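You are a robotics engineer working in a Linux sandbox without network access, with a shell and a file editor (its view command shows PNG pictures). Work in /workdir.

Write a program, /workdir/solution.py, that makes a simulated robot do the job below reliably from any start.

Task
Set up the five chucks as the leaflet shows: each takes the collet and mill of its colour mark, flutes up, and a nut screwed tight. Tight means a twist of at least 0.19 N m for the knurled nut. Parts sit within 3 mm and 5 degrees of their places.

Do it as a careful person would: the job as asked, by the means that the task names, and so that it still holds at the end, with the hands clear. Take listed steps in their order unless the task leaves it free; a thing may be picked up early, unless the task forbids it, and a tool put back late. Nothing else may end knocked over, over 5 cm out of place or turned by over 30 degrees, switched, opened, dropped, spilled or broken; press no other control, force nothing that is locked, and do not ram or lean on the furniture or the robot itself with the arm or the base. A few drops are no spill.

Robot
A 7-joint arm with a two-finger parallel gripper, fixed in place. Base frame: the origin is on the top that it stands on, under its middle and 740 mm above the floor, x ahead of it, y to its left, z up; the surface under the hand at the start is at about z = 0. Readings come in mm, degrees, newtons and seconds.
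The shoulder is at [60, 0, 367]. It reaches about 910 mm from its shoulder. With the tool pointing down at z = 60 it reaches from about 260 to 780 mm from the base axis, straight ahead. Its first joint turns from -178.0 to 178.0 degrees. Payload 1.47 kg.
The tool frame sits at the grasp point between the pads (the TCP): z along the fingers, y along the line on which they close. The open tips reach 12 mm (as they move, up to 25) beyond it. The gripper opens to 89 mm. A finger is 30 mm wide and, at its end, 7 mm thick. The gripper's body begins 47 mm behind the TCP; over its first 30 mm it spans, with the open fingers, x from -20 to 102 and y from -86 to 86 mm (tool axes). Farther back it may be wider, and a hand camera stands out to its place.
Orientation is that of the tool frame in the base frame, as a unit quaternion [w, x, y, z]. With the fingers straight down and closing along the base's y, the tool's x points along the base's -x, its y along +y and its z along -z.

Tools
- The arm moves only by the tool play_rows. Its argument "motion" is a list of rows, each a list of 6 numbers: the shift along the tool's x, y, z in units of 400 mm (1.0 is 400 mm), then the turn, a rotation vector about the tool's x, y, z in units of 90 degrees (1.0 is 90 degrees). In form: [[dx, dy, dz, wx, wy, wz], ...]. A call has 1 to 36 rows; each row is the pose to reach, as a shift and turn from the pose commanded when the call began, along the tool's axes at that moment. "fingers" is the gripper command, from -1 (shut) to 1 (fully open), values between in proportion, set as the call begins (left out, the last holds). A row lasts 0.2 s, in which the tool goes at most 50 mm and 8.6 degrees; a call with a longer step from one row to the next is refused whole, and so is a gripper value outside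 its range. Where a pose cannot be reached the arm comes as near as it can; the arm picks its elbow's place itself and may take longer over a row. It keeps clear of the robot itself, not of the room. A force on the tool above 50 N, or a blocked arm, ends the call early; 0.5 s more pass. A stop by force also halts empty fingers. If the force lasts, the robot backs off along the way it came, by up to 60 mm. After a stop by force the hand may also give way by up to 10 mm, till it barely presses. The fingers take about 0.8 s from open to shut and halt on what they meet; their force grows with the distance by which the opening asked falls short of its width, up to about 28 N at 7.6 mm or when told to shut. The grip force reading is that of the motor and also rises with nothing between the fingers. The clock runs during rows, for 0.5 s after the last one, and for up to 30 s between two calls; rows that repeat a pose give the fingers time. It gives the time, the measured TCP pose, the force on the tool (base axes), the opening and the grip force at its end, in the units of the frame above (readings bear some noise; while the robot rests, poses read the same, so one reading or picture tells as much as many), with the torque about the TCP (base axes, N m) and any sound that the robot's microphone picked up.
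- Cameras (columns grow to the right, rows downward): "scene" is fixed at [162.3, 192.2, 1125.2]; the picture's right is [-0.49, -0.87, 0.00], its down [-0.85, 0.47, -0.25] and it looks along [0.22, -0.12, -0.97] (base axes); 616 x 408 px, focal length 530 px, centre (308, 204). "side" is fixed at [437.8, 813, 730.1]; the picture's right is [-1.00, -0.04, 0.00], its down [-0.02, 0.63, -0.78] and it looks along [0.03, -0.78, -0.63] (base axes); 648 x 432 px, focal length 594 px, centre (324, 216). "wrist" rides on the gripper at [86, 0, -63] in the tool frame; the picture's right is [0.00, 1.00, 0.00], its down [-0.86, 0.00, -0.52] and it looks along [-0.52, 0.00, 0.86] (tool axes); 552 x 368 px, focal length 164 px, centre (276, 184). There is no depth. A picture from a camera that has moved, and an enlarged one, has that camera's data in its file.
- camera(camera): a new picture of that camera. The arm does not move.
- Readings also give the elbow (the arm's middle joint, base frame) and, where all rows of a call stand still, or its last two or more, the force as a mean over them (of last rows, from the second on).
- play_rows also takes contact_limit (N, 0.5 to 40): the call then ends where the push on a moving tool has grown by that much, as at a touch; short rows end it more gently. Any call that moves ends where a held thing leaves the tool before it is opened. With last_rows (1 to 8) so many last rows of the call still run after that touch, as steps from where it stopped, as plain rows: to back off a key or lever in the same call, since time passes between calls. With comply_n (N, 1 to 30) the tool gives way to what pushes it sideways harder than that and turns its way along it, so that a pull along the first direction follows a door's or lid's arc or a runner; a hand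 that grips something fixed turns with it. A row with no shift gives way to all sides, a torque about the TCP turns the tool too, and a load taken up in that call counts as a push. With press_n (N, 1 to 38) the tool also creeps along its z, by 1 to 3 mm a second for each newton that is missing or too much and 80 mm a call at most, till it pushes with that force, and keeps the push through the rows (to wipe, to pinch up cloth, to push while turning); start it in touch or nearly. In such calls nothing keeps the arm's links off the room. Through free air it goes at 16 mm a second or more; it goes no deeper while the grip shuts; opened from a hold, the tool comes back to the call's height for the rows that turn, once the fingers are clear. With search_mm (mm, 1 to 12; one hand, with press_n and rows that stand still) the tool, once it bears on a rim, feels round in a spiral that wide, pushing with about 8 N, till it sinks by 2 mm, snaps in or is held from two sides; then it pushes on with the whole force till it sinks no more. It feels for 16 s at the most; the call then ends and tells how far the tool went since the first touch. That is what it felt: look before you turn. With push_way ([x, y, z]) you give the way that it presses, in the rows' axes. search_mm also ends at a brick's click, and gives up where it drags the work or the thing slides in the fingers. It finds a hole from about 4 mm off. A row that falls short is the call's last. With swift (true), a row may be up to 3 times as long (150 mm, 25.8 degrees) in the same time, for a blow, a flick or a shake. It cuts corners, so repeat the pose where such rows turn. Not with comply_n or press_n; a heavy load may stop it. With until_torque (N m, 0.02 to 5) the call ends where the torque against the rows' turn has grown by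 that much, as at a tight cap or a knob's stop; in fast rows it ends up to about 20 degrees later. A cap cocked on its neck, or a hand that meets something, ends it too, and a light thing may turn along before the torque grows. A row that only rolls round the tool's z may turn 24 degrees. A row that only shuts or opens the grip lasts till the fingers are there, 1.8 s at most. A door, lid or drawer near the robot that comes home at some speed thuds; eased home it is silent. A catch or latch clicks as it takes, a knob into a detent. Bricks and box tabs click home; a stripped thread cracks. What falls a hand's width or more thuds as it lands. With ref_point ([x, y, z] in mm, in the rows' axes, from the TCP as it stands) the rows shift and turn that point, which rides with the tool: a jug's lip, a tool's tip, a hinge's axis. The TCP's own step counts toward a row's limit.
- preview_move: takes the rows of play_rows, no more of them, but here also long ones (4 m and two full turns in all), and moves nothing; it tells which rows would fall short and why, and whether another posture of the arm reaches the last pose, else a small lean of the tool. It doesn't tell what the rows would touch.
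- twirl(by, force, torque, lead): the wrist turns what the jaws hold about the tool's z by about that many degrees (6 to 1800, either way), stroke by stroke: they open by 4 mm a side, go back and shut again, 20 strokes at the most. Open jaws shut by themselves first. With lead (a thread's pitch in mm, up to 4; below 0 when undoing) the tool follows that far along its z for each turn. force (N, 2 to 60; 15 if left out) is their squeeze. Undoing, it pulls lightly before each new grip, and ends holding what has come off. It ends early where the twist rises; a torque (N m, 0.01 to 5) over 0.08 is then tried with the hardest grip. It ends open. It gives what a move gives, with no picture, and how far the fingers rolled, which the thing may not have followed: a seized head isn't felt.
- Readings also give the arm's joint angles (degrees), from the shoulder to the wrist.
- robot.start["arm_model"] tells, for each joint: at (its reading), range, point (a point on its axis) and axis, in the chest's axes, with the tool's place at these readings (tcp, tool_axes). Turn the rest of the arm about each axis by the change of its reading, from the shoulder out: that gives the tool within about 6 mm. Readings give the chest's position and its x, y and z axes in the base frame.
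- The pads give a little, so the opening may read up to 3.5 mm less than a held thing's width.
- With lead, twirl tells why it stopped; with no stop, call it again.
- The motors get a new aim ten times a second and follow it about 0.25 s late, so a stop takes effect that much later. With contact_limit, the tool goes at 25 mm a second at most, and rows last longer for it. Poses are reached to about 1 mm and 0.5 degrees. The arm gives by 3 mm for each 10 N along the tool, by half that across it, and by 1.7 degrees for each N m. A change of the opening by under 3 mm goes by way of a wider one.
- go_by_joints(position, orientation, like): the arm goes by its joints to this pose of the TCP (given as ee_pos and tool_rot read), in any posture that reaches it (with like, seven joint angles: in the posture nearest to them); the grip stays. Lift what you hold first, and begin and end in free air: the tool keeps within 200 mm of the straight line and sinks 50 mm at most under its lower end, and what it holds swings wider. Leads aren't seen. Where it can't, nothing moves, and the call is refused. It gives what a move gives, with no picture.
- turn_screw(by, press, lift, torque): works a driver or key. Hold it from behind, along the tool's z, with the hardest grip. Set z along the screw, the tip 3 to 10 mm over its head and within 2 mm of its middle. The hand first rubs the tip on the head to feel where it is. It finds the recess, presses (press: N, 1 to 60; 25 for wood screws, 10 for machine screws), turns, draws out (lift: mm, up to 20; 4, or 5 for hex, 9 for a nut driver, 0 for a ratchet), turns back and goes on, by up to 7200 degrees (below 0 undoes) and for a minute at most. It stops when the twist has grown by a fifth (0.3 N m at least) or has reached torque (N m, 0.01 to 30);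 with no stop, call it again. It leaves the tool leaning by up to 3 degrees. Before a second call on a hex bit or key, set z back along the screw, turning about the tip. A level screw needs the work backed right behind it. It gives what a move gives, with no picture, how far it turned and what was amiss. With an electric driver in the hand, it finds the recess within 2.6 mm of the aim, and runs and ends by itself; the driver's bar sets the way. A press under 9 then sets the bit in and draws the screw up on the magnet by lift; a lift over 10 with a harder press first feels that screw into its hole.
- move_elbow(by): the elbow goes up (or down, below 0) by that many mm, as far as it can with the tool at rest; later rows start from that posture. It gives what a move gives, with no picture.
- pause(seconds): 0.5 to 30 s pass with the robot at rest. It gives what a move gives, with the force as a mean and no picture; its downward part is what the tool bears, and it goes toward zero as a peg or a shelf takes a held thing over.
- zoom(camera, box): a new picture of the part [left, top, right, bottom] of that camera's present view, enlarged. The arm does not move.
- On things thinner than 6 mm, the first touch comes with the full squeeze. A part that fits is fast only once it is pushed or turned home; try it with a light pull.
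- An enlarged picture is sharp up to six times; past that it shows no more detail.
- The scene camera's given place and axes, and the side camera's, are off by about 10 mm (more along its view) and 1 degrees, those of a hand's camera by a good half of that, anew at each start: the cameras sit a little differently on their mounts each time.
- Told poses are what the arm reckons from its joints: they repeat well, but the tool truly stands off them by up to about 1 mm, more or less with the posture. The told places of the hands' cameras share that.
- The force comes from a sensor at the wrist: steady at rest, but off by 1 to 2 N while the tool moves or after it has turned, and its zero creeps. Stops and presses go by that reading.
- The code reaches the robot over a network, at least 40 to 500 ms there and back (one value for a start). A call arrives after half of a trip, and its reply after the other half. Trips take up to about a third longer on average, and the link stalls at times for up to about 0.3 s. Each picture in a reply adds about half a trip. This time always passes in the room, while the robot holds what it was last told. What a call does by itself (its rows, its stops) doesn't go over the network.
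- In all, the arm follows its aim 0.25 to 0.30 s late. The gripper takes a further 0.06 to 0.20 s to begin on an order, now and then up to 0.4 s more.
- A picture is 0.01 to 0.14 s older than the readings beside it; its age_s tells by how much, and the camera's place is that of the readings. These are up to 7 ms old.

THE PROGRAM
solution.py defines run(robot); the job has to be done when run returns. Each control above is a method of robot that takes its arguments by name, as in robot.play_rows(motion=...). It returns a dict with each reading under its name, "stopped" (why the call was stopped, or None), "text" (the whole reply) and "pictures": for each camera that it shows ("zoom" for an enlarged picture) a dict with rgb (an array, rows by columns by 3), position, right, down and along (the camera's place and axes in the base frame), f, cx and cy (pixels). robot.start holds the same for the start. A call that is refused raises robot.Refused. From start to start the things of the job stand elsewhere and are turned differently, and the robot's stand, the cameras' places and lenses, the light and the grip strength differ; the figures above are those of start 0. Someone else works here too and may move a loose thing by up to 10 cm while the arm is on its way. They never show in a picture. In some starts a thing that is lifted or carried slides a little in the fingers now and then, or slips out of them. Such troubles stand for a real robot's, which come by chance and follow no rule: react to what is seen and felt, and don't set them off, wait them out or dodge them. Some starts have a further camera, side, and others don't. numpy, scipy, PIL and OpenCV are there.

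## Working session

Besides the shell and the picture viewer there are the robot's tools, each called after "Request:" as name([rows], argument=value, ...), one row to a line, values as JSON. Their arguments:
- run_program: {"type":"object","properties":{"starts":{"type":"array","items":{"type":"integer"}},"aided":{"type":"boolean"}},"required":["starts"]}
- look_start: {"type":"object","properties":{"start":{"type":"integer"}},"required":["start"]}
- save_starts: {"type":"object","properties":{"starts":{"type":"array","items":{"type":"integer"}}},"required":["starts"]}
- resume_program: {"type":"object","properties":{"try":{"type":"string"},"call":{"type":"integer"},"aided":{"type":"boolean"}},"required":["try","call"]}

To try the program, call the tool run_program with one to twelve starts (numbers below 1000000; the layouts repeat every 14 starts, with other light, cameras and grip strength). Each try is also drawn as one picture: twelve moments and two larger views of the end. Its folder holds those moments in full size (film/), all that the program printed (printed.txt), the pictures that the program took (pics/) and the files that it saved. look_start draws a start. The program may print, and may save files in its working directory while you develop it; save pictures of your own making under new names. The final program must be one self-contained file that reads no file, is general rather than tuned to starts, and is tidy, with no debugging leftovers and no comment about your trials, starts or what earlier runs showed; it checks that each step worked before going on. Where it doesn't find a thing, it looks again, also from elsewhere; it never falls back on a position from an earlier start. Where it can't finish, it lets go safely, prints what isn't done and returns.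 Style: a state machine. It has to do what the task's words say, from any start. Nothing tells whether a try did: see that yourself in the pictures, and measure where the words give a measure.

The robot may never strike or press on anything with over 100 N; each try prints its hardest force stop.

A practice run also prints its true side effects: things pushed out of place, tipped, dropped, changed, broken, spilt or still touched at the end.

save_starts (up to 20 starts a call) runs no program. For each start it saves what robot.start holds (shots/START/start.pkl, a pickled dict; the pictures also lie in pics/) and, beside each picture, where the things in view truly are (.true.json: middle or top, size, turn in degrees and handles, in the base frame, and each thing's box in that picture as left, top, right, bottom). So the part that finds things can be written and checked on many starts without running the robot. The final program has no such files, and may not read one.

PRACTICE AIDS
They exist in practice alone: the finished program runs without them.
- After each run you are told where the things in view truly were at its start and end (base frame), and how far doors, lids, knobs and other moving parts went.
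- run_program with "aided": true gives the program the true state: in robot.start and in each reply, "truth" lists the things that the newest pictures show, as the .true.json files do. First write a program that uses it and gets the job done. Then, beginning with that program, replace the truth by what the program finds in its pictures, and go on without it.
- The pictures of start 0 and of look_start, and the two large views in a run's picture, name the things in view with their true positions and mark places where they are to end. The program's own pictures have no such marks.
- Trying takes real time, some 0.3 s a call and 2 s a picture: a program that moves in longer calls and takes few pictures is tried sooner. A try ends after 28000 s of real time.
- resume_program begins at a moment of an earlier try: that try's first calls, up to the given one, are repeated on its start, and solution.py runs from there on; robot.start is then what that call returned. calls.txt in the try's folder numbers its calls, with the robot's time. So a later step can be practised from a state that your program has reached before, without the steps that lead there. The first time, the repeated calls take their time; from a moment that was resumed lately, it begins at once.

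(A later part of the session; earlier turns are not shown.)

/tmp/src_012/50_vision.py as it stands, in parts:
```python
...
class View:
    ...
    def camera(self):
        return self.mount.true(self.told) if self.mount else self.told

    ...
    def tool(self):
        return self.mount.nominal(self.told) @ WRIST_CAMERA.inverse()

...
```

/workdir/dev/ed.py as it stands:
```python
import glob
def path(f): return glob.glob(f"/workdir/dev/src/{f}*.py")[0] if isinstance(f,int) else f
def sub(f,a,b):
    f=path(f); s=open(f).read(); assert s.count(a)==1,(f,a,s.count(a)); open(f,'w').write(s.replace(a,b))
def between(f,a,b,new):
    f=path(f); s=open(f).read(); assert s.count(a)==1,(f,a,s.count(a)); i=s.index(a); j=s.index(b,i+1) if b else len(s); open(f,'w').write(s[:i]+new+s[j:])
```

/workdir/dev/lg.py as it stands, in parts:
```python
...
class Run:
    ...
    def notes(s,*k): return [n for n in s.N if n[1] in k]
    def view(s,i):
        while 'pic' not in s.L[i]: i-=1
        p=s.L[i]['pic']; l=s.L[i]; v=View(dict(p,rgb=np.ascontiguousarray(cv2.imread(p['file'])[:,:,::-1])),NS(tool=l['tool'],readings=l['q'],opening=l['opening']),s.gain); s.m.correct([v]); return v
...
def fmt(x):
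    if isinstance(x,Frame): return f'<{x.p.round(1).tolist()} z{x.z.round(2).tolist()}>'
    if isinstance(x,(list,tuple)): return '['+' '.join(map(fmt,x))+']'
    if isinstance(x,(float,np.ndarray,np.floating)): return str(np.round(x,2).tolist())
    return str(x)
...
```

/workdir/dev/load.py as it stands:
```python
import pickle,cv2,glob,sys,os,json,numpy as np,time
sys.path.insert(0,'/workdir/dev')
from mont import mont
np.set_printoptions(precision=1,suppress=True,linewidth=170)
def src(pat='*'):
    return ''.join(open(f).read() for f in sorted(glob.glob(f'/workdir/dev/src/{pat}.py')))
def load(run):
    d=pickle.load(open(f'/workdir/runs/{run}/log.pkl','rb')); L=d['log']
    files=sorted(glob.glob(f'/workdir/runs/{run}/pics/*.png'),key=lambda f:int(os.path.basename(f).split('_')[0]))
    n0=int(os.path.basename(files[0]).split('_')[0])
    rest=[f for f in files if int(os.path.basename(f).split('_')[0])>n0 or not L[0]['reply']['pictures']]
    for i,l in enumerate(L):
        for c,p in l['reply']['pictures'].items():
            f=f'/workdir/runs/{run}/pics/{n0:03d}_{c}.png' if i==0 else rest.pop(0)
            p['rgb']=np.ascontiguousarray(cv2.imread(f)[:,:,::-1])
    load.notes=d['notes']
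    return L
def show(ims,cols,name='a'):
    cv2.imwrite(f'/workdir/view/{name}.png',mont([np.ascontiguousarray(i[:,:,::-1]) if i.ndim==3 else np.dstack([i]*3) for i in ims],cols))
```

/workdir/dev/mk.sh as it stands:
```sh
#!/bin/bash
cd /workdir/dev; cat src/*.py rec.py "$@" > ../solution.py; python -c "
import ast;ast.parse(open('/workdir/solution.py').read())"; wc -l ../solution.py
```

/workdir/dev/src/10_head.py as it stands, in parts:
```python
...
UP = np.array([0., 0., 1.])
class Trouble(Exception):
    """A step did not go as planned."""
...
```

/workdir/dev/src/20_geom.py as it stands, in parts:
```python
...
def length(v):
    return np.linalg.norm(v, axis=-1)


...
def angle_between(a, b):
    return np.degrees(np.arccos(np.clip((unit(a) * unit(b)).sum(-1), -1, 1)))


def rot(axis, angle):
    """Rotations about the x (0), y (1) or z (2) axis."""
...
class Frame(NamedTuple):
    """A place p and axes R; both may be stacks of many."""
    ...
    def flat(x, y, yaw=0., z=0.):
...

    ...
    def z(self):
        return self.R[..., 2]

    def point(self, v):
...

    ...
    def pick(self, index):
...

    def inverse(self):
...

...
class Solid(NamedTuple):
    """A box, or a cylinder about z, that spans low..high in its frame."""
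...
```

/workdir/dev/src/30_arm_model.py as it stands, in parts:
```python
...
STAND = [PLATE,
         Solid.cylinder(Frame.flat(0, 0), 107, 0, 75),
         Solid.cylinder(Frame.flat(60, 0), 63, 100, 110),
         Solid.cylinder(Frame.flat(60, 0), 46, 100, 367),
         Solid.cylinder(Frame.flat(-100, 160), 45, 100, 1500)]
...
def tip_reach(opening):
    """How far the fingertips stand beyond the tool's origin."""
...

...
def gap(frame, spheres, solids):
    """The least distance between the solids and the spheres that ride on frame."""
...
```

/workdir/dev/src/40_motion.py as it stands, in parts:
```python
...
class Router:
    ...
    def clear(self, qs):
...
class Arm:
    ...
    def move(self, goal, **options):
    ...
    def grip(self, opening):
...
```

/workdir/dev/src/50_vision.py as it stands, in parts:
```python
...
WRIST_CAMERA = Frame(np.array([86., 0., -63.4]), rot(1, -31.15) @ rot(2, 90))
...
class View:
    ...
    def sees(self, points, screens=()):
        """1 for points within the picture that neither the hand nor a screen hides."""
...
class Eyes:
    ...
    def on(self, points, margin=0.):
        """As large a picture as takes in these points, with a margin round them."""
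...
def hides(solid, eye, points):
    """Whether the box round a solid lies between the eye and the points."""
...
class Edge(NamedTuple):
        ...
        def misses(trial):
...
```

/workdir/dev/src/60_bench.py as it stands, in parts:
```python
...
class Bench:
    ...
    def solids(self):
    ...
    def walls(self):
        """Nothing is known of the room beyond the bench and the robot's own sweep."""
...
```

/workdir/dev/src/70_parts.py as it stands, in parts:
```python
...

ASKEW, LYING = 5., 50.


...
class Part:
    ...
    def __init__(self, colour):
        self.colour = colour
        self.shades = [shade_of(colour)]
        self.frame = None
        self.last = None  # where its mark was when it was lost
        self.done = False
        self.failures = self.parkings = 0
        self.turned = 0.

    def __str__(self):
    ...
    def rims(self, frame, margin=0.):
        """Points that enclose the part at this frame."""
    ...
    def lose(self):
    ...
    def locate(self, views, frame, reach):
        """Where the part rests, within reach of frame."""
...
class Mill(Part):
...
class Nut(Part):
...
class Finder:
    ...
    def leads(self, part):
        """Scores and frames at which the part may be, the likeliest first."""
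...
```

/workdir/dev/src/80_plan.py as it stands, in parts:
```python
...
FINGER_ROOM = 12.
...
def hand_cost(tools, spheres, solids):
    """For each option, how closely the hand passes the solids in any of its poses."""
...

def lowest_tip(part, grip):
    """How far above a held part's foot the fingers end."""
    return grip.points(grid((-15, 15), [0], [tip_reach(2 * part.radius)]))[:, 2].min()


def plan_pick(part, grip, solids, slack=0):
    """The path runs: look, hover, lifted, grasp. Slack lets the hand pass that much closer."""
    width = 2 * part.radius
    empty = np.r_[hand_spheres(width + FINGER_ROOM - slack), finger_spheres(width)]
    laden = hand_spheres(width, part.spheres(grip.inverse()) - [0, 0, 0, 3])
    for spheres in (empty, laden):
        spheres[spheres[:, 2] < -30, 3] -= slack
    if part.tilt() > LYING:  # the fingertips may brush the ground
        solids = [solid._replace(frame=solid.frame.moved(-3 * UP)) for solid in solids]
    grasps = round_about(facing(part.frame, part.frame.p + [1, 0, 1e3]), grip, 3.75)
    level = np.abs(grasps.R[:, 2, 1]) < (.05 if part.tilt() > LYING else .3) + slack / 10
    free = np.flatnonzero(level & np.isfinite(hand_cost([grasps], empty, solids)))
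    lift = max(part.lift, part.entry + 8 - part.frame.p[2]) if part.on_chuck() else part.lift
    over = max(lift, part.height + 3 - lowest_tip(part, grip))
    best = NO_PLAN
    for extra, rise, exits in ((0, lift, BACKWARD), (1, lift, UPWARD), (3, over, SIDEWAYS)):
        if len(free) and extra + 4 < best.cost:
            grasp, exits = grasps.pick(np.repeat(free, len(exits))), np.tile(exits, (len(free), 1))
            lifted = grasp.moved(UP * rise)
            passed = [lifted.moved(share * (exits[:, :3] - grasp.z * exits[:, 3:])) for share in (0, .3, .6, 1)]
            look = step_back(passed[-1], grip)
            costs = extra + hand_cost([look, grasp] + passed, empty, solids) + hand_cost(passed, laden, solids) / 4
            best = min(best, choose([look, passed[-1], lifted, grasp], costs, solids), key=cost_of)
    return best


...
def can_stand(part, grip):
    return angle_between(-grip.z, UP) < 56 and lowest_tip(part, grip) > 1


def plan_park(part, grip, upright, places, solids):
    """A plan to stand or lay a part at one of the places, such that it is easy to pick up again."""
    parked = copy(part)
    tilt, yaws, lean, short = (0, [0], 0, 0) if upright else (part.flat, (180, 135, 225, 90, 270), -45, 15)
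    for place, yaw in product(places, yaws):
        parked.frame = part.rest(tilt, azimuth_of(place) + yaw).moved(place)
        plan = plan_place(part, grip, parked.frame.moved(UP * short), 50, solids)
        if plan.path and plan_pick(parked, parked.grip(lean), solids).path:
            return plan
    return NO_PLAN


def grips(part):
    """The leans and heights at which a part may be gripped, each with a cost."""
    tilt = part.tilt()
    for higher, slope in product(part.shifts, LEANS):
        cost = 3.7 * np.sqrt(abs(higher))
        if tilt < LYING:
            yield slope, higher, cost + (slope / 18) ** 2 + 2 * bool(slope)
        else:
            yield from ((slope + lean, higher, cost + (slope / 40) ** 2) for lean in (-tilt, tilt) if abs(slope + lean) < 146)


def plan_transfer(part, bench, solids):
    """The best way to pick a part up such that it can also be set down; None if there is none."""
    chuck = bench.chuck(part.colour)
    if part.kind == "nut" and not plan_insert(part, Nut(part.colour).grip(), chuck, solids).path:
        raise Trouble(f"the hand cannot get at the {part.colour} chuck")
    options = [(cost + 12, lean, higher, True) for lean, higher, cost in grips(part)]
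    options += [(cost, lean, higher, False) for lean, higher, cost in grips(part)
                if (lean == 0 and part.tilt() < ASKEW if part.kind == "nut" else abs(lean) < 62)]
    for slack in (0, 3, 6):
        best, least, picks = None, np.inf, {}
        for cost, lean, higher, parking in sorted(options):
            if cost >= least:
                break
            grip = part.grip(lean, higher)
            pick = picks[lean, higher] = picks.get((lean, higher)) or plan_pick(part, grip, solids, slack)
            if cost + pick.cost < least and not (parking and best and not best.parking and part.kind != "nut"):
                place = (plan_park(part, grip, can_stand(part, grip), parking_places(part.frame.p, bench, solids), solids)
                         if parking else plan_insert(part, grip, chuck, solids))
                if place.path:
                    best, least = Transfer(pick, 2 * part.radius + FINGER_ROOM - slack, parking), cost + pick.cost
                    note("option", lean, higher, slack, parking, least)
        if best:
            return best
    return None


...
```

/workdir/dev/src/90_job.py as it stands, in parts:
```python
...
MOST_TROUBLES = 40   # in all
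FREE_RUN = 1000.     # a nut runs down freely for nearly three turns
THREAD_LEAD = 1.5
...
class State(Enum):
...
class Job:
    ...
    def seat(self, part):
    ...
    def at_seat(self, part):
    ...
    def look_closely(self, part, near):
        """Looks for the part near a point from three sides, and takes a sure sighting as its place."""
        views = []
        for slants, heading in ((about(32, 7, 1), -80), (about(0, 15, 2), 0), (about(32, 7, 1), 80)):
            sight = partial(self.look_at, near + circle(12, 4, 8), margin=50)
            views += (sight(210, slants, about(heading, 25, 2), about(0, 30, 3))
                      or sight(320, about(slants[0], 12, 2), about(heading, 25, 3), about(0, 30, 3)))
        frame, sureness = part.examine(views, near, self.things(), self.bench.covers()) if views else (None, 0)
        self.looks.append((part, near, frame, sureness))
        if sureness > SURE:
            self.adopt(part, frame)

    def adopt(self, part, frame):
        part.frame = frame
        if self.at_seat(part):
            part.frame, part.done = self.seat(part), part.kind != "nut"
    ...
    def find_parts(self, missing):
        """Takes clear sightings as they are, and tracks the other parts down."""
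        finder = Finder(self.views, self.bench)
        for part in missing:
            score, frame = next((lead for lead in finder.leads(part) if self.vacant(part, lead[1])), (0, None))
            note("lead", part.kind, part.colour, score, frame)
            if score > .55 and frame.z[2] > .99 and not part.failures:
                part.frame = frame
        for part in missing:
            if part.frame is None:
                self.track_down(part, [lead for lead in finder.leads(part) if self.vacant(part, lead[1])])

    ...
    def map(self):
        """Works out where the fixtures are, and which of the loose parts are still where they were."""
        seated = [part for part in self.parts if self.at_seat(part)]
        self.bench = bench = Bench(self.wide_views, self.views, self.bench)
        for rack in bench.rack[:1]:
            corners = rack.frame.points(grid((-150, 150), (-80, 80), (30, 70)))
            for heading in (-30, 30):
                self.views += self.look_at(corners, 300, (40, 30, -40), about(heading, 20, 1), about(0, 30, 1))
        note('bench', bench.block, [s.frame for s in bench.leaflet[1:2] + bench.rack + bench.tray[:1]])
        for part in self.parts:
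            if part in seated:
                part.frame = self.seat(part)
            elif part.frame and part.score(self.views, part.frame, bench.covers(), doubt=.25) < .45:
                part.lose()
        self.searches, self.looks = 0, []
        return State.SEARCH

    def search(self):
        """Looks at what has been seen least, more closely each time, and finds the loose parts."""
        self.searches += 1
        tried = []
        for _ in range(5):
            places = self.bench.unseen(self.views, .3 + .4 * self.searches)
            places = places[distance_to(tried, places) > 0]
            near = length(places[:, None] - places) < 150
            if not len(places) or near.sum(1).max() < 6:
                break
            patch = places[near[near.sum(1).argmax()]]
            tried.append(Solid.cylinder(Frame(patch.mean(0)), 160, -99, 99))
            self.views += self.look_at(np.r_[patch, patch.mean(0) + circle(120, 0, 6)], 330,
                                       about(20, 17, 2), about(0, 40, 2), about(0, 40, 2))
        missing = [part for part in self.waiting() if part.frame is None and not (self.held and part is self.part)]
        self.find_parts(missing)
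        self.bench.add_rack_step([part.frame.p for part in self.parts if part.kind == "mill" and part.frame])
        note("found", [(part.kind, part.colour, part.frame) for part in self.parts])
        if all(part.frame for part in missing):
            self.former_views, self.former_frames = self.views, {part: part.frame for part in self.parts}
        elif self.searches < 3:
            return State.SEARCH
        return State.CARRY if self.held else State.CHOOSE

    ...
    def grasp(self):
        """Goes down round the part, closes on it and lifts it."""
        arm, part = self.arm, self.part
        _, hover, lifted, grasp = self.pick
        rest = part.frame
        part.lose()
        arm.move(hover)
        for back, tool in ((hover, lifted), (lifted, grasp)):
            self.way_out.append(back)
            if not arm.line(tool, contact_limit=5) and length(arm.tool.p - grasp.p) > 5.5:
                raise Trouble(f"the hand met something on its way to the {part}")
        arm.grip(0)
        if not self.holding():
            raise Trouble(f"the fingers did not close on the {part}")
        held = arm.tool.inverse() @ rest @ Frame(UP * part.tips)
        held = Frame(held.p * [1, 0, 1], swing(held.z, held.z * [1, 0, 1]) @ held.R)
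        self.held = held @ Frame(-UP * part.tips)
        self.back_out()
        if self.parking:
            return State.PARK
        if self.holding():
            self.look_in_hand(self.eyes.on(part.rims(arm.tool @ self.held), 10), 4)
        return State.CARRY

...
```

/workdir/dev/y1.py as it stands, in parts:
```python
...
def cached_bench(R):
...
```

View /workdir/view/a.png

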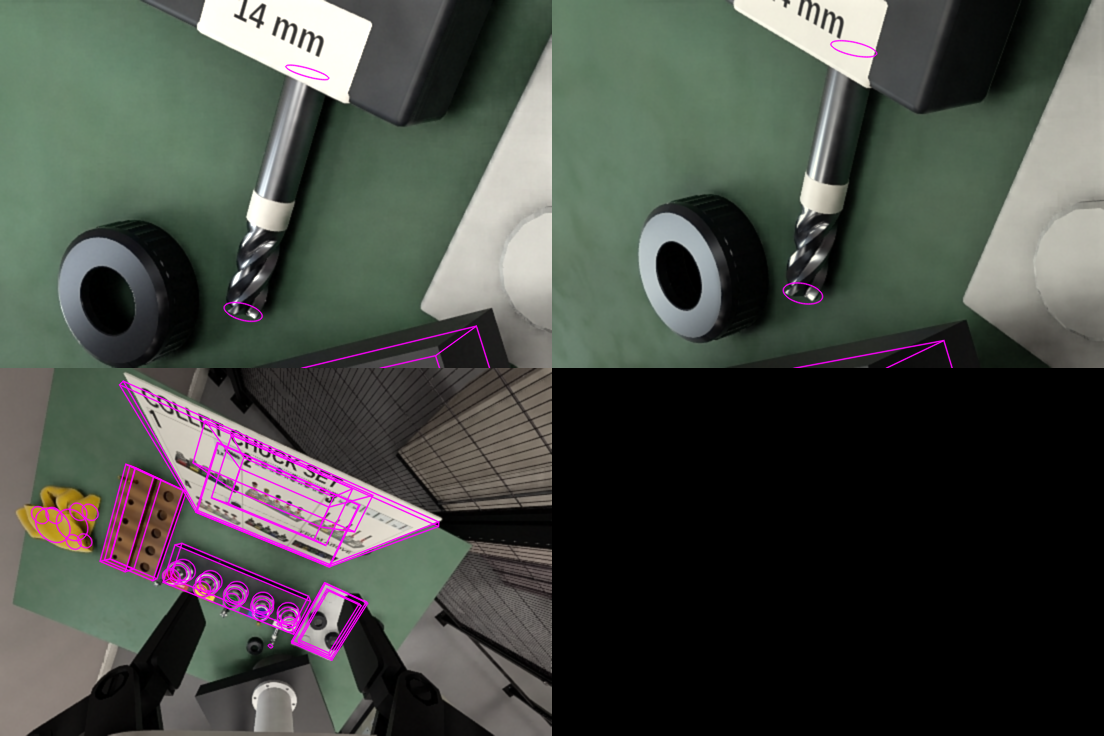

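```bash
cd /workdir/dev; cat > /tmp/e.py <<'E'
from ed import *
sub(70,'''        self.failures = self.parkings = 0
''','''        self.failures = self.parkings = 0
        self.misses = []  # where the hand has tried in vain to grip it
''')
sub(70,'''        if tilt < LYING:
            height, on_pad''','''        if tilt < LYING or self.kind == "nut" and abs(lean) < STEEP:
            height, on_pad''')
sub(70,'''ASKEW, LYING = 5., 50.
''','''ASKEW, LYING = 5., 50.  # tilts of a part
STEEP = 56.             # the most lean with which the hand can stand a part on the mat
''')
sub(80,'''angle_between(-grip.z, UP) < 56 and''','''angle_between(-grip.z, UP) < STEEP and''')
sub(80,'''def lowest_tip(''','''def behind_finger(tools, point, opening):
    """Whether a finger hides the point from the camera."""
    finger = Solid(Frame.flat(0, 0), (-17, opening / 2, -50), (17, opening / 2 + 17, tip_reach(opening)))
    return np.any([hides(finger, WRIST_CAMERA.p, tools.inverse().point(point) * [1, side, 1]) for side in (1, -1)], 0)


def lowest_tip(''')
sub(80,'''hand_cost(passed, laden, solids) / 4
''','''hand_cost(passed, laden, solids) / 4
            costs += 6 * behind_finger(look, part.frame.point(UP * part.mark), width + FINGER_ROOM - slack)
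            costs += 6 * sum(length(grasp.p - miss) < 12 for miss in part.misses)
''')
sub(80,'''    options = [(cost + 12, lean, higher, True) for lean, higher, cost in grips(part)]
''','''    options = [(cost + (24 if part.kind == "nut" and abs(lean) > STEEP else 12), lean, higher, True)
               for lean, higher, cost in grips(part)]
''')
sub(90,'''        part.lose()
        part.frame = part.locate([self.eyes.on(part.rims(expected), 25)], expected, 15)
''','''        view = self.eyes.on(part.rims(expected), 25)
        if view.sees(expected.point(UP * part.mark)):
            part.lose()
            part.frame = part.locate([view], expected, 15)
''')
sub(90,'''        part.lose()
        arm.move(hover)
''','''        part.lose()
        part.misses.append(grasp.p)
        arm.move(hover)
''')
sub(90,'''        held = arm.tool.inverse() @ rest''','''        part.misses.clear()
        held = arm.tool.inverse() @ rest''')
sub(90,'''            self.adopt(part, frame)

    def find_parts''','''            self.adopt(part, frame)
        elif part.frame is None and self.searches == MOST_SEARCHES and leads and leads[0][0] > CLEAR:
            self.adopt(part, leads[0][1])

    def find_parts''')
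sub(90,"if score > .55 and frame.z[2]","if score > CLEAR and frame.z[2]")
sub(90,"elif self.searches < 3:","elif self.searches < MOST_SEARCHES:")
sub(90,'''FREE_RUN =''','''MOST_SEARCHES = 3    # after one survey
FREE_RUN =''')
sub(90,'''BLIND =''','''CLEAR = .55          # how well a sighting from afar must fit to be trusted
BLIND =''')
E
./py /tmp/e.py; cat src/20_geom.py src/40_motion.py
```

```text
# ---------------------------------------------------------------- geometry

def unit(v):
    return v / np.maximum(np.linalg.norm(v, axis=-1, keepdims=True), 1e-9)


def length(v):
    return np.linalg.norm(v, axis=-1)


def wrap(angle):
    return (angle + 180) % 360 - 180


def bearing(y, x):
    return np.degrees(np.arctan2(y, x))


def angle_between(a, b):
    return np.degrees(np.arccos(np.clip((unit(a) * unit(b)).sum(-1), -1, 1)))


def rot(axis, angle):
    """Rotations about the x (0), y (1) or z (2) axis."""
    a = np.radians(np.asarray(angle, float))
    i, j = (axis + 1) % 3, (axis + 2) % 3
    R = np.zeros(a.shape + (3, 3))
    R[..., axis, axis] = 1
    R[..., i, i] = R[..., j, j] = np.cos(a)
    R[..., j, i], R[..., i, j] = np.sin(a), -np.sin(a)
    return R


def turn(vector):
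    return Rotation.from_rotvec(np.radians(vector)).as_matrix()


def turn_of(R):
    return np.degrees(Rotation.from_matrix(R).as_rotvec())


def swing(a, b):
    """The least rotation that takes direction a to direction b."""
    return turn(unit(np.cross(a, b) + [1e-7, 0, 0]) * angle_between(a, b))


def transposed(R):
    return np.swapaxes(R, -1, -2)


def circle(radius, z, count=48):
    a = np.linspace(0, 2 * np.pi, count, endpoint=False)
    return np.c_[radius * np.cos(a), radius * np.sin(a), np.full(count, float(z))]


def grid(xs, ys, zs):
    return np.stack(np.meshgrid(xs, ys, zs), -1).reshape(-1, 3).astype(float)


def about(middle, step, count):
    """Choices that spread to both sides of the preferred one."""
    return middle + step * np.array(sorted(range(-count, count + 1), key=abs))


class Frame(NamedTuple):
    """A place p and axes R; both may be stacks of many."""
    p: np.ndarray
    R: np.ndarray = np.eye(3)

    @staticmethod
    def flat(x, y, yaw=0., z=0.):
        return Frame(np.array([x, y, z], float), rot(2, yaw))

    @property
    def z(self):
        return self.R[..., 2]

    def point(self, v):
        return self.p + self.R @ np.asarray(v, float)

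    def points(self, vs):
        return self.p[..., None, :] + vs @ transposed(self.R)

    def local(self, vs):
        return (vs - self.p) @ self.R

    def moved(self, shift):
        return Frame(self.p + shift, self.R)

    def pick(self, index):
        return Frame(self.p[index], self.R[index])

    def inverse(self):
        back = transposed(self.R)
        return Frame(-(back @ self.p[..., None])[..., 0], back)

    def __matmul__(self, other):
        return Frame(self.p + (self.R @ other.p[..., None])[..., 0], self.R @ other.R)


class Solid(NamedTuple):
    """A box, or a cylinder about z, that spans low..high in its frame."""
    frame: Frame
    low: tuple
    high: tuple
    round: bool = False

    @staticmethod
    def cylinder(frame, radius, bottom, top):
        return Solid(frame, (-radius, -radius, bottom), (radius, radius, top), True)

    def distance(self, points):
        v = self.frame.local(points)
        x, y, z = (np.maximum(self.low[k] - v[..., k], v[..., k] - self.high[k]) for k in range(3))
        if self.round:
            x, y = np.hypot(v[..., 0], v[..., 1]) - self.high[0], -np.inf
        outside = np.sqrt(np.maximum(x, 0) ** 2 + np.maximum(y, 0) ** 2 + np.maximum(z, 0) ** 2)
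        return outside + np.minimum(np.maximum(np.maximum(x, y), z), 0)


def distance_to(solids, points):
    nearest = np.full(points.shape[:-1], 1e4)
    for solid in solids:
        nearest = np.minimum(nearest, solid.distance(points))
    return nearest


# ------------------------------------------------------------------ motion

class Space(NamedTuple):
    """What a move has to keep clear of, and the spheres of the hand that moves.

    toll gives, for places of the tool, how dear it is to pass there.
    """
    things: list
    walls: list
    hand: np.ndarray
    toll: Callable = None

    def gaps(self, q):
        """The clearances from the things, from the walls and from the robot itself."""
        frames = link_frames(q)
        return np.stack([np.minimum(gap(frames[6], self.hand, solids), arm_gap(frames, solids) - 8)
                         for solids in (self.things, self.walls)] + [self_gap(frames)], -1)

    def tolls(self, qs):
        return self.toll(tool_at(qs).p) if self.toll else np.ones(len(qs))


class Router:
    """Finds a cheap chain of straight joint moves from one posture to another."""
    MARGINS = np.array([25., 10., 12.])
    WEIGHTS = np.array([1, 1, .8, .8, .5, .5, .3])
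    HALT = 15.  # a stopover costs as much as a move by so many degrees

    def __init__(self, space, start, goal):
        self.space, self.start, self.goal = space, start, goal
        self.ends = [(tool_at(q).p, space.gaps(q)) for q in (start, goal)]

    def clear(self, qs):
        place = tool_at(qs).p
        need = self.MARGINS
        for end, gaps in self.ends:
            need = np.minimum(need, gaps - 3 + .06 * length(place - end)[:, None])
        return (self.space.gaps(qs) >= need).all(-1)

    def leg_cost(self, a, b):
        qs = np.linspace(a, b, int(np.abs(b - a).max() / 2.5) + 3)[1:-1]
        if not (self.clear(qs[::5]).all() and self.clear(qs).all()):
            return np.inf
        return (length((b - a) * self.WEIGHTS) + self.HALT) * self.space.tolls(qs).mean()

    def stopovers(self):
        """Postures by which a route may go."""
        stops, chance = [], np.random.default_rng(0)
        for share in (0, .3, .7, 1):
            between = self.start + share * (self.goal - self.start)
            tool = tool_at(between)
            heights = np.array([tool.p[2], 130, 215, 260, 340]) - tool.p[2]
            shifts = grid((120, 0, -80, -180), (0, -100, 100), heights) @ rot(2, azimuth_of(tool.p)).T
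            stops += [nearest_posture(tool.moved(shift), between) for shift in shifts]
            stops += [plain_posture(azimuth_of(tool.p), reach, height, lean, between[6])
                      for reach, height, lean in product((330, 430, 530), (130, 230, 330, 430), (0, 25))]
            stops += list(between + chance.normal(0, 12, (75, 7)) / self.WEIGHTS)
        stops = np.array(stops)
        stops = stops[joint_margin(stops) > 5]
        return stops[self.clear(stops)]

    def find(self):
        """Takes every leg for clear until it is on the cheapest route, and only then tests it."""
        direct = self.leg_cost(self.start, self.goal)
        if direct < np.inf and not self.space.toll:
            return [self.start, self.goal]
        stops = np.r_[[self.start, self.goal], self.stopovers()]
        tolls = self.space.tolls(stops)
        costs = .55 * (length((stops - stops[:, None]) * self.WEIGHTS) + self.HALT) * (tolls + tolls[:, None])
        np.fill_diagonal(costs, 0)
        tested = costs == 0
        for _ in range(2500):
            route = cheapest_route(costs, 5)
            a, b = next((leg for leg in zip(route, route[1:]) if not tested[leg]), (0, 0))
            if a == b:
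                break
            tested[[a, b], [b, a]], costs[[a, b], [b, a]] = True, self.leg_cost(stops[a], stops[b])
        if a != b or not route:
            raise NoWay("there is no clear route")
        return list(stops[route])


def cheapest_route(costs, legs):
    """The stops on the cheapest way from the first to the second, in at most so many legs; may be none."""
    totals, ways = costs[1], []
    for _ in range(legs - 1):
        sums = costs + totals
        ways.insert(0, sums.argmin(1))
        totals = sums[np.arange(len(costs)), ways[0]]
    route = [0]
    for way in ways:
        route.append(way[route[-1]])
    return list(dict.fromkeys(route + [1])) if totals[0] < np.inf else []


def short_legs(a, b):
    """Splits a joint move until the tool stays near the straight line on each leg."""
    place = tool_at(np.linspace(a, b, 11)).p
    stray = length(place - np.linspace(place[0], place[-1], 11)).max()
    sink = min(place[0, 2], place[-1, 2]) - place[:, 2].min()
    if stray < 140 and sink < 30:
        return [b]
    return short_legs(a, (a + b) / 2) + short_legs((a + b) / 2, b)


class Arm:
    """The robot's controls, with the latest readings and the commanded pose."""

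    def __init__(self, robot):
        self.robot = robot
        self.joint_errors = np.zeros(7)
        self.read(robot.start)
        self.aim = self.tool

    def read(self, reply):
        self.reply = reply
        axes = Rotation.from_quat(np.roll(reply["tool_rot"], -1)).as_matrix()
        self.told = Frame(np.array(reply["ee_pos"], float), axes)
        self.readings = np.array(reply["joint angles"], float)
        self.tool = drift(self.readings, self.joint_errors) @ self.told
        self.q = self.readings + self.joint_errors
        self.opening = reply["opening"]
        self.force = np.array(reply.get("mean force", reply["force"]), float)
        self.torque = np.array(reply["wrist_torque"], float)

    def cramped(self):
        return "out of reach" in self.reply["text"]

    def call(self, control, goal, **arguments):
        """Runs a control that is to end at goal, and tells whether it got there."""
        try:
            self.read(getattr(self.robot, control)(**arguments))
        except self.robot.Refused as refusal:
            raise NoWay(f"{control} was refused: {refusal}") from None
        halted = self.reply["stopped"] or "stopped" in self.reply["text"] or self.cramped()
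        arrived = not halted and length(self.tool.p - goal.p) < 6
        self.aim = goal if arrived else self.tool
        return arrived

    def line(self, goal, step=35., turn_step=8., opening=None, **options):
        """Moves the tool straight to goal, by at most step and turn_step a row."""
        change = self.aim.inverse() @ goal
        shift, twist = change.p, turn_of(change.R)
        count = int(np.clip(np.ceil(max(length(shift) / step, length(twist) / turn_step)), 1, 36))
        rows = np.outer(np.arange(1, count + 1) / count, np.r_[shift / 400, twist / 90])
        if opening is not None:
            options["fingers"] = float(np.clip(opening / 44.4 - 1, -1, 1))
        return self.call("play_rows", goal, motion=rows.tolist(), **options)

    def move(self, goal, **options):
        if not self.line(goal, **options):
            raise Trouble(f"a straight move ended early ({self.reply['stopped']})")

    def roll(self, angle, step, lead=0., **options):
        """Turns the tool about its z, advancing by lead a turn; gives how far it turned."""
        start, joint = self.aim, self.q[6]
        shares = np.linspace(0, 1, int(np.ceil(abs(angle) / step)) + 1)[1:]
        goal = start @ Frame(UP * lead * angle / 360, rot(2, angle))
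        rows = np.outer(shares, [0, 0, lead * angle / 360 / 400, 0, 0, angle / 90])
        if not self.call("play_rows", goal, motion=rows.tolist(), **options):
            x, y, _ = self.tool.R[:, 0] @ start.R
            angle = self.q[6] - joint + wrap(bearing(y, x) - self.q[6] + joint)
            self.aim = start @ Frame(UP * lead * angle / 360, rot(2, angle))
        return angle

    def grip(self, opening):
        self.line(self.aim, opening=opening)

    def feel_down(self, width):
        """Presses down and feels round in a spiral until what is held sinks in."""
        self.call("play_rows", self.aim, motion=[[0] * 6] * 10, press_n=5, search_mm=min(width, 8),
                  push_way=(-UP @ self.aim.R).tolist())
        self.aim = self.tool

    def rest(self):
        self.call("pause", self.aim, seconds=.5)

    def go_by_joints(self, start, goal):
        """Goes from one posture to the next; a move that is refused is made in halves, and at last by rows."""
        told = tool_at(goal - self.joint_errors)
        quaternion = np.roll(Rotation.from_matrix(told.R).as_quat(), 1)
        try:
            arrived = self.call("go_by_joints", tool_at(goal), position=told.p.tolist(),
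                                orientation=quaternion.tolist(), like=goal.tolist())
            return arrived or not self.reply["stopped"] and self.call("pause", tool_at(goal), seconds=1)
        except NoWay:
            if np.abs(goal - start).max() < 12:
                return self.line(tool_at(goal))
            return self.go_by_joints(start, (start + goal) / 2) and self.go_by_joints((start + goal) / 2, goal)

    def travel(self, goal, space):
        """Goes to the posture goal, clear of everything in space."""
        stops = Router(space, self.q, goal).find()
        for a, b in zip(stops, stops[1:]):
            for q in short_legs(a, b):
                if not self.go_by_joints(self.q, q):
                    raise Trouble(f"a move by the joints ended early ({self.reply['stopped']})")
```

```bash
cd /workdir/dev; cat > /tmp/a.py <<'E'
from y1 import *
import lg
lg.note=lambda *a: print('   ',fmt(a))
R=Run('020_162'); B=cached_bench(R); sol=B.solids()+STAND+B.walls()
p=Mill('blue'); p.frame=[n for n in R.notes('locate') if n[0]==399][0][4]
t=plan_transfer(p,B,sol); print(behind_finger(t.pick.path[0],p.frame.point(UP*p.mark),t.opening),fmt(t.pick.path))
for k in range(4):
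    p.misses.append(t.pick.path[-1].p); print('miss'); t=plan_transfer(p,B,sol)
R=Run('020_154'); B=cached_bench(R); sol=B.solids()+STAND+B.walls()
for i in (1123,1201,1231):
    p=Nut('blue'); p.frame=[n for n in R.notes('locate') if n[0]==i][0][4]; print(i)
    t0=time.time(); t=plan_transfer(p,B,sol); g=p.frame.inverse()@t.pick.path[-1]; print(can_stand(p,g),lowest_tip(p,g),time.time()-t0)
p.frame=Frame(np.array([310,-380,22.]),rot(0,180)); t=plan_transfer(p,B,sol)
E
./py /tmp/a.py
```

```text
    [fixture 0.6100000143051147]
    [leaflet fit [-1.0 3.6 0.2] 0.51]
    [labels [0.87 0.91 0.94 0.91 0.98]]
    [block fit [-0.0 0.0 0.0] 1.0]
    [fixture 0.7599999904632568]
    [fixture 0.6899999976158142]
    [option -120.0 0 0 True 24.49]
False [<[370.9, -135.1, 114.8] z[0.21, -0.45, -0.87]> <[370.9, -135.1, 114.8] z[0.21, -0.45, -0.87]> <[383.4, -162.4, 62.8] z[0.21, -0.45, -0.87]> <[383.4, -162.4, 30.8] z[0.21, -0.45, -0.87]>]
miss
    [option -120.0 0 0 True 30.49]
miss
    [option -120.0 0 0 True 36.49]
    [option -90.0 -16 0 True 35.59]
    [option 90.0 -16 0 True 33.22]
    [option 80.0 -16 0 True 33.16]
miss
    [option -120.0 0 0 True 36.49]
miss
    [option -120.0 0 0 True 42.49]
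    [option -90.0 -16 0 True 41.59]
    [option 90.0 -16 0 True 39.22]
    [option 80.0 -16 0 True 39.16]
    [option -80.0 -34 0 True 38.94]
    [option 80.0 -34 0 True 36.79]
1123Traceback (most recent call last):
  File "/tmp/a.py", line 12, in <module>
    t0=time.time(); t=plan_transfer(p,B,sol); g=p.frame.inverse()@t.pick.path[-1]; print(can_stand(p,g),lowest_tip(p,g),time.time()-t0)
                                                                  ^^^^^^
AttributeError: 'NoneType' object has no attribute 'pick'
```

```bash
cd /workdir/dev; cat > /tmp/a.py <<'E'
from y1 import *
import lg
R=Run('020_154'); B=cached_bench(R); sol=B.solids()+STAND+B.walls()
lg.note=lambda *a: print('   ',fmt(a))
for n in R.notes('option','examine'):
    if 1100<n[0]<1124: print(fmt(n))
for i in (1123,1201,1231):
    p=Nut('blue'); p.frame=[n for n in R.notes('locate') if n[0]==i][0][4]; print(i,[(k,round(gap(p.frame,p.shape,[s]))) for k,s in enumerate(sol) if gap(p.frame,p.shape,[s])<30])
    t0=time.time(); t=plan_transfer(p,B,sol)
    if t: g=p.frame.inverse()@t.pick.path[-1]; print(can_stand(p,g),lowest_tip(p,g),time.time()-t0)
p.frame=Frame(np.array([310,-380,22.]),rot(0,180)); t=plan_transfer(p,B,sol)
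E
./py /tmp/a.py
```

```text
[1111 examine nut blue <[838.4, -213.2, 17.0] z[-0.0, -0.0, 1.0]> 0.35 0 [815.89, -144.11, 10.0] 2]
[1118 examine nut blue <[975.9, 349.9, 52.3] z[-0.0, -0.0, 1.0]> 0.17 0 [932.97, 365.3, 11.0] 3]
[1118 option -100.0 3.5 6 True 26.92]
[1118 option 100.0 3.5 6 True 26.2]
1123 [(0, -1), (12, -3), (13, 2)]
1201 [(0, -1)]
    [option 52.72 0 0 True 16.34]
True 1.1596628221169212 1.4252276420593262
1231 [(0, 0)]
    [option 52.04 0 0 True 22.58]
True 1.307281286775904 2.2252461910247803
    [option -142.0 0 0 True 27.91]
    [option 142.0 0 0 True 27.21]
```

```bash
cd /workdir/dev; cat > /tmp/e.py <<'E'
from ed import *
sub(80,"STEEP and lowest_tip(part, grip) > 1","STEEP and lowest_tip(part, grip) > -3")
sub(80,'''    tilt, yaws, lean, short = (0, [0], 0, 0) if upright else (part.flat, (180, 135, 225, 90, 270), -45, 15)
''','''    if upright:
        tilt, yaws, lean, short = 0, [0], 0, max(2 - lowest_tip(part, grip), 0)
    else:
        tilt, yaws, lean, short = part.flat, (180, 135, 225, 90, 270), -45, 15
''')
E
./py /tmp/e.py; cat src/60_bench.py
```

```text
# ---------------------------------------------------------------- fixtures

COLOURS = ("red", "yellow", "green", "blue", "white")
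CHUCK_X, LABEL_Z = 82. * np.arange(-2, 3), 34.2
PANEL = Frame(np.array([0., -97., 3.]), rot(0, -28))


def rim(half_x, half_y, z):
    """Points round a rectangle."""
    xs, ys = (np.linspace(-h, h, int(h / 25) + 3)[1:-1] for h in (half_x, half_y))
    return np.r_[grid(xs, (-half_y, half_y), [z]), grid((-half_x, half_x), ys, [z])]


def slab_pattern(shade, half_x, half_y, z):
    return [(shade, np.r_[rim(half_x - 4, half_y - 4, z), rim(half_x - 25, half_y - 25, z)], 1),
            (shade, rim(half_x + 5, half_y + 5, z), -.5)]


BLOCK_PATTERN = [(DARK, grid(CHUCK_X[1:] - 41, (-50, 45), [LABEL_Z]), .5),
                 ("mat", grid(CHUCK_X, (-30, 40), [LABEL_Z]), -.5)]
RACK_PATTERN = slab_pattern("wood", 143, 75, 20)
TRAY_PATTERN = slab_pattern("white", 115, 75, 8)
LEAFLET_PATTERN = [
    ("white", PANEL.points(grid((-206, -150, -50, 50, 150, 206), [0], (6, 30, 130, 240, 292))), 1),
    ("white", PANEL.points(grid((-215, 215), [0], (10, 70, 140, 210, 280))), -.4),
    ("white", PANEL.points(grid((-190, -70, 70, 190), [0], (-9, 303))), -.4),
    ("mat", rim(205, 90, 3), -.6)]


def leaflet_solids(frame):
    return [Solid(frame @ PANEL, (-211, -1, 0), (211, 6, 298)), Solid(frame, (-211, -97, 0), (211, 97, 6)),
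            Solid(frame, (-135, -40, 0), (135, 90, 120)), Solid(frame, (-135, 0, 0), (135, 60, 220))]


def block_solids(frame):
    solids = [Solid(frame, (-210, -60, 0), (210, 60, 34))]
    for x in CHUCK_X:
        chuck = frame @ Frame.flat(x, 0)
        solids += [Solid.cylinder(chuck, 32, 34, 60), Solid.cylinder(chuck, 22, 60, 92)]
    return solids


def panel_edges():
    sides = grid((-210, 210), [0], np.linspace(20, 280, 10))
    ends = grid(np.linspace(-190, 190, 10), [0], (0, 297))
    along = np.repeat([UP, [1, 0, 0]], 20, 0)
    return [Edge(np.r_[sides, ends], along, np.tile(UP * 150, (40, 1)), "lighter")]


def label_edges():
    back = grid(np.linspace(-22, 22, 6), [-37.5], [LABEL_Z])
    sides = grid((-27, 27), np.linspace(-42, -54, 3), [LABEL_Z])
    points, along = np.r_[back, sides], np.repeat(np.eye(3)[:2], 6, 0)
    shifts = np.repeat(grid(CHUCK_X, [0], [0]), len(points), 0)
    return [Edge(np.tile(points, (5, 1)) + shifts, np.tile(along, (5, 1)), shifts + [0, -50, LABEL_Z], "lighter")]


def mat_outline(views):
    """The convex outline of as much of the mat as the views show."""
    xs, ys = np.arange(-800, 1400, 10), np.arange(-1300, 1300, 10)
    points = grid(xs, ys, [0]).reshape(len(ys), len(xs), 3)
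    mat = np.zeros(points.shape[:2], np.uint8)
    for view in views:
        seen = sample(mat_pixels(view.rgb).astype(np.float32), view.project(points)) > .5
        mat |= cv2.morphologyEx(seen.astype(np.uint8), cv2.MORPH_OPEN, np.ones((7, 7), np.uint8))
    if not mat.any():
        raise Trouble("the bench is not in sight")
    return cv2.convexHull(points[mat > 0][:, :2].astype(np.float32))


def find_top(views):
    middle, size, yaw = cv2.minAreaRect(mat_outline(views))
    return Solid(Frame.flat(*middle, yaw), (-size[0] / 2, -size[1] / 2, -100), (size[0] / 2, size[1] / 2, 0))


def spots(top, pitch, z=0.):
    """A sheet of points that covers the bench."""
    xs, ys = (np.arange(top.low[k], top.high[k], pitch) for k in (0, 1))
    return top.frame.points(grid(xs, ys, [z])).reshape(len(ys), len(xs), 3)


def find_fixture(views, top, pattern, screens, turns=180):
    """The frame at which a pattern fits on the bench, or None."""
    poses = np.array([(x, y, yaw) for x, y, _ in spots(top, 45).reshape(-1, 3) for yaw in range(0, turns, 15)])
    frame, score = search(lambda frames: match(views, pattern, frames, screens), poses, (45, 45, 15))
    note("fixture", round(score, 2))
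    return frame if score > .25 else None


def find_block(views, screens):
    """The block's frame, and the colours of its labels from chuck to chuck."""
    def labels(frames):
        points = frames.points(grid((-23, 0, 23), (-43, -56), [LABEL_Z])[[0, 2, 3, 5]])
        places = np.stack([points + (frames.R @ [x, 0, 0])[..., None, :] for x in CHUCK_X])
        return votes(views, COLOURS, places, screens).mean(-1)

    def score(frames):
        return labels(frames).max(0).mean(0) + match(views, BLOCK_PATTERN, frames, screens)

    seeds = np.concatenate([blobs(view, colour, LABEL_Z, 350, 3500) for view in views for colour in COLOURS[:4]])
    seeds = seeds[np.unique((seeds / 30).round(), axis=0, return_index=True)[1]]
    if len(seeds):
        poses = np.array([[*(seed - rot(2, yaw) @ [x, -50, 0])[:2], yaw]
                          for seed in seeds for x in CHUCK_X for yaw in range(0, 360, 10)])
        frame, _ = search(score, poses, (12, 12, 8), rounds=5)
        shares = labels(frame).T
        chucks, colours = linear_sum_assignment(shares, maximize=True)
        note("labels", shares[chucks, colours].round(2).tolist())
        if shares[chucks, colours].mean() > .35:
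            return frame, [COLOURS[k] for k in colours]
    raise Trouble("the block is not in sight")


def fit_block(views, block, screens, reaches, mount=None, least_share=.1):
    """The block's frame, fitted to its labels' edges; a mount is calibrated along with it."""
    def sightings(values):
        frame = block @ Frame.flat(*values[:3])
        return [(view, mount.true(view, values[3:]) if mount else view.camera, frame, label_edges) for view in views]

    for reach in reaches:
        start, spread = np.zeros(3), np.array([10, 10, 3])
        if mount:
            start, spread = np.r_[start, mount.error], np.r_[spread, mount.SPREAD]
        values, share = align(start, spread, sightings, [reach], screens + block_solids(block)[1:])
        block = block @ Frame.flat(*values[:3])
        if mount:
            mount.error = values[3:]
            mount.correct(views)
    note("block fit", values.round(2).tolist(), round(share, 2))
    if share < least_share:
        raise Trouble("the block's labels are not where they were")
    return block


def fit_leaflet(views, leaflet):
    def sightings(values):
        return [(view, view.camera, leaflet @ Frame.flat(*values) @ PANEL, panel_edges) for view in views]

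    values, share = align(np.zeros(3), np.array([8, 8, 2]), sightings, (10, 6))
    note("leaflet fit", values.round(1).tolist(), round(share, 2))
    return leaflet @ Frame.flat(*values)


def find_cloth(views, top, screens):
    """Cylinders that stand in for the heap of cloth."""
    pitch = 5
    sheet = spots(top, pitch, 20)
    depth = pitch * cv2.distanceTransform((votes(views, ["yellow"], sheet, screens)[0] > .5).astype(np.uint8),
                                          cv2.DIST_L2, 5)
    solids = []
    while depth.max() > 24 and len(solids) < 6:
        radius, middle = depth.max(), sheet.reshape(-1, 3)[depth.argmax()]
        solids.append(Solid.cylinder(Frame.flat(*middle[:2]), radius - 8, 0, 10 + .6 * radius))
        depth[length(sheet - middle) < radius] = 0
    return solids


class Bench:
    """Where the bench and the big things on it stand."""

    def __init__(self, wide_views, views, former=None):
        self.top = find_top(wide_views)
        leaflet = find_fixture(wide_views, self.top, LEAFLET_PATTERN, [], 360)
        self.leaflet = leaflet_solids(fit_leaflet(views, leaflet)) if leaflet else []
        self.screens = self.leaflet[:1] + STAND[:4]
        block, self.colours = find_block(views, self.screens)
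        self.block = fit_block(views, block, self.screens, (7, 4, 2))
        rack, tray = (find_fixture(views, self.top, pattern, self.screens) for pattern in (RACK_PATTERN, TRAY_PATTERN))
        self.rack = [Solid(rack, (-143, -75, 0), (143, 75, 17))] if rack else []
        self.tray = [Solid(tray, (-115, -75, 0), (115, 75, 8)), Solid(tray, (-100, -58, 0), (100, 58, 12))] if tray else []
        self.cloth = find_cloth(views, self.top, self.screens)
        if former and self.rack and former.rack[1:]:
            self.add_rack_step([rack.p + former.rack[1].frame.R[:, 1]])

    def add_rack_step(self, mills):
        """The rack is higher along the side on which the mills stand."""
        sides = [self.rack[0].frame.local(foot)[1] for foot in mills if distance_to(self.rack, foot) < 1]
        if sides and not self.rack[1:]:
            frame = self.rack[0].frame @ Frame.flat(0, 0, 180 * (np.median(sides) < 0))
            self.rack.append(Solid(frame, (-143, 0, 0), (143, 75, 29)))

    def holes(self):
        """The floors of the rack's holes."""
        return [hole for rack in self.rack[:1] for hole in rack.frame.points(grid(56 * np.arange(-2, 3), (-39, 39), [5]))]

    def chuck(self, colour, z=0.):
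        return Frame(self.block.point([CHUCK_X[self.colours.index(colour)], 0, z]))

    def block_stands(self, view, screens):
        """Whether a view shows the labels where they should be, and no mat where the block should."""
        screens = screens + self.screens + [Solid.cylinder(self.chuck(colour), radius, 35, top) for colour in COLOURS
                                            for radius, top in ((29, 60), (24, 102), (7, 150))]

        def share(points, amiss):
            seen = view.sees(points, screens)
            return (seen * amiss).sum() / (seen.sum() + 3)

        labels = [self.block.points(grid((x - 22, x + 22), (-43, -55), [LABEL_Z])) for x in CHUCK_X]
        blank = [view.shows(shade_of(colour), points) < .3 for colour, points in zip(self.colours, labels)]
        sides = [grid(np.linspace(-200, 200, 21), [y], [LABEL_Z]) for y in (-55, 55)]
        sides += [grid([x], np.linspace(-50, 50, 11), [LABEL_Z]) for x in (-204, 204)]
        return (share(np.concatenate(labels), np.concatenate(blank)) < .45
                and all(share(side, view.shows("mat", side)) < .25 for side in map(self.block.points, sides)))

    def covers(self):
        """What may hide a loose part from the camera."""
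        chucks = [Solid.cylinder(self.block @ Frame.flat(x, 0), 20, 0, 90) for x in CHUCK_X]
        return self.screens + chucks + [Solid(self.block, (-207, -57, 0), (207, 57, 33))]

    def unseen(self, views, detail):
        """The places within reach that too few views show at this many pixels a mm."""
        places = spots(self.top, 25, 20).reshape(-1, 3)
        places[block_solids(self.block)[0].distance(places) < 0, 2] += LABEL_Z
        room = np.minimum(distance_to(self.covers() + self.leaflet + self.cloth, places), PLATE.distance(places + UP * 60))
        places = places[(room > 15) & (reach_of(places) < 880) & (self.inset(places) > 10)]
        seen = sum(view.sees(places, self.covers()) * np.minimum(view.focal / length(places - view.camera.p) / detail, 1) ** 2
                   for view in views)
        return places[seen < 1.3]

    def inset(self, places):
        """How far the places lie within the bench's edge."""
        return -Solid(self.top.frame, (*self.top.low[:2], -1e4), (*self.top.high[:2], 1e4)).distance(places)

    def toll(self, places):
        """A part is best carried low and away from the edge, where a fall would do little harm."""
        return (1 + (places[:, 2] / 170) ** 3) * (1 + 2 * np.exp(-np.maximum(self.inset(places), -200) / 100))

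    def solids(self):
        return [self.top] + block_solids(self.block) + self.leaflet + self.rack + self.tray + self.cloth

    def walls(self):
        """Nothing is known of the room beyond the bench and the robot's own sweep."""
        walls, base = [], self.top.frame.local(SHOULDER)
        for k in (0, 1):
            low, high = np.full(3, -5e3), np.full(3, 5e3)
            axis = np.arange(3) == k
            walls += [Solid(self.top.frame, np.where(axis, max(self.top.high[k] + 60, base[k] + 370), low), high),
                      Solid(self.top.frame, low, np.where(axis, min(self.top.low[k] - 60, base[k] - 370), high))]
        return walls

    def headroom(self):
        """The space in which loose parts may stand unknown."""
        flats = [self.top] + block_solids(self.block)[:1] + self.rack
        return [solid._replace(high=(*solid.high[:2], z)) for solid, z in zip(flats, (50, 115, 110))]

    def level(self, point):
        """The height of the surface that a loose part at this point would rest on."""
        flats = self.rack + self.tray[:1] + self.leaflet[1:2] + block_solids(self.block)[:1]
        return max([solid.high[2] for solid in flats if solid.distance(np.r_[point[:2], 1]) < 0], default=0.)
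```

```bash
cd /workdir/dev; cat > hook3.py <<'E'


# ---- development only: exercises the rare paths
_Job = Job
class Job(_Job):
    faked = set()
    def once(self, key):
        new = key not in self.faked
        self.faked.add(key)
        return new
    def carry(self):
        part = self.part
        n = sum(p.done for p in self.parts if p.kind == part.kind)
        if n == 1 and self.once(part.kind):
            seated = [p for p in self.parts if self.at_seat(p)]
            self.bench.block = self.bench.block @ Frame.flat(*dict(collet=(25, -15, 4), mill=(-12, -6, 0), nut=(7, -5, 0))[part.kind])
            for p in seated: p.frame = self.seat(p)
            print('faked block', part)
        if n == 4 and part.kind == 'nut':
            super().carry()
            return State.RETIRE
        return super().carry()
    def tighten(self):
        if self.part.turned > 400 and self.once('t'):
            raise Trouble('on purpose')
        return super().tighten()
E
./mk.sh hook3.py
```

```text
2445 ../solution.py
```

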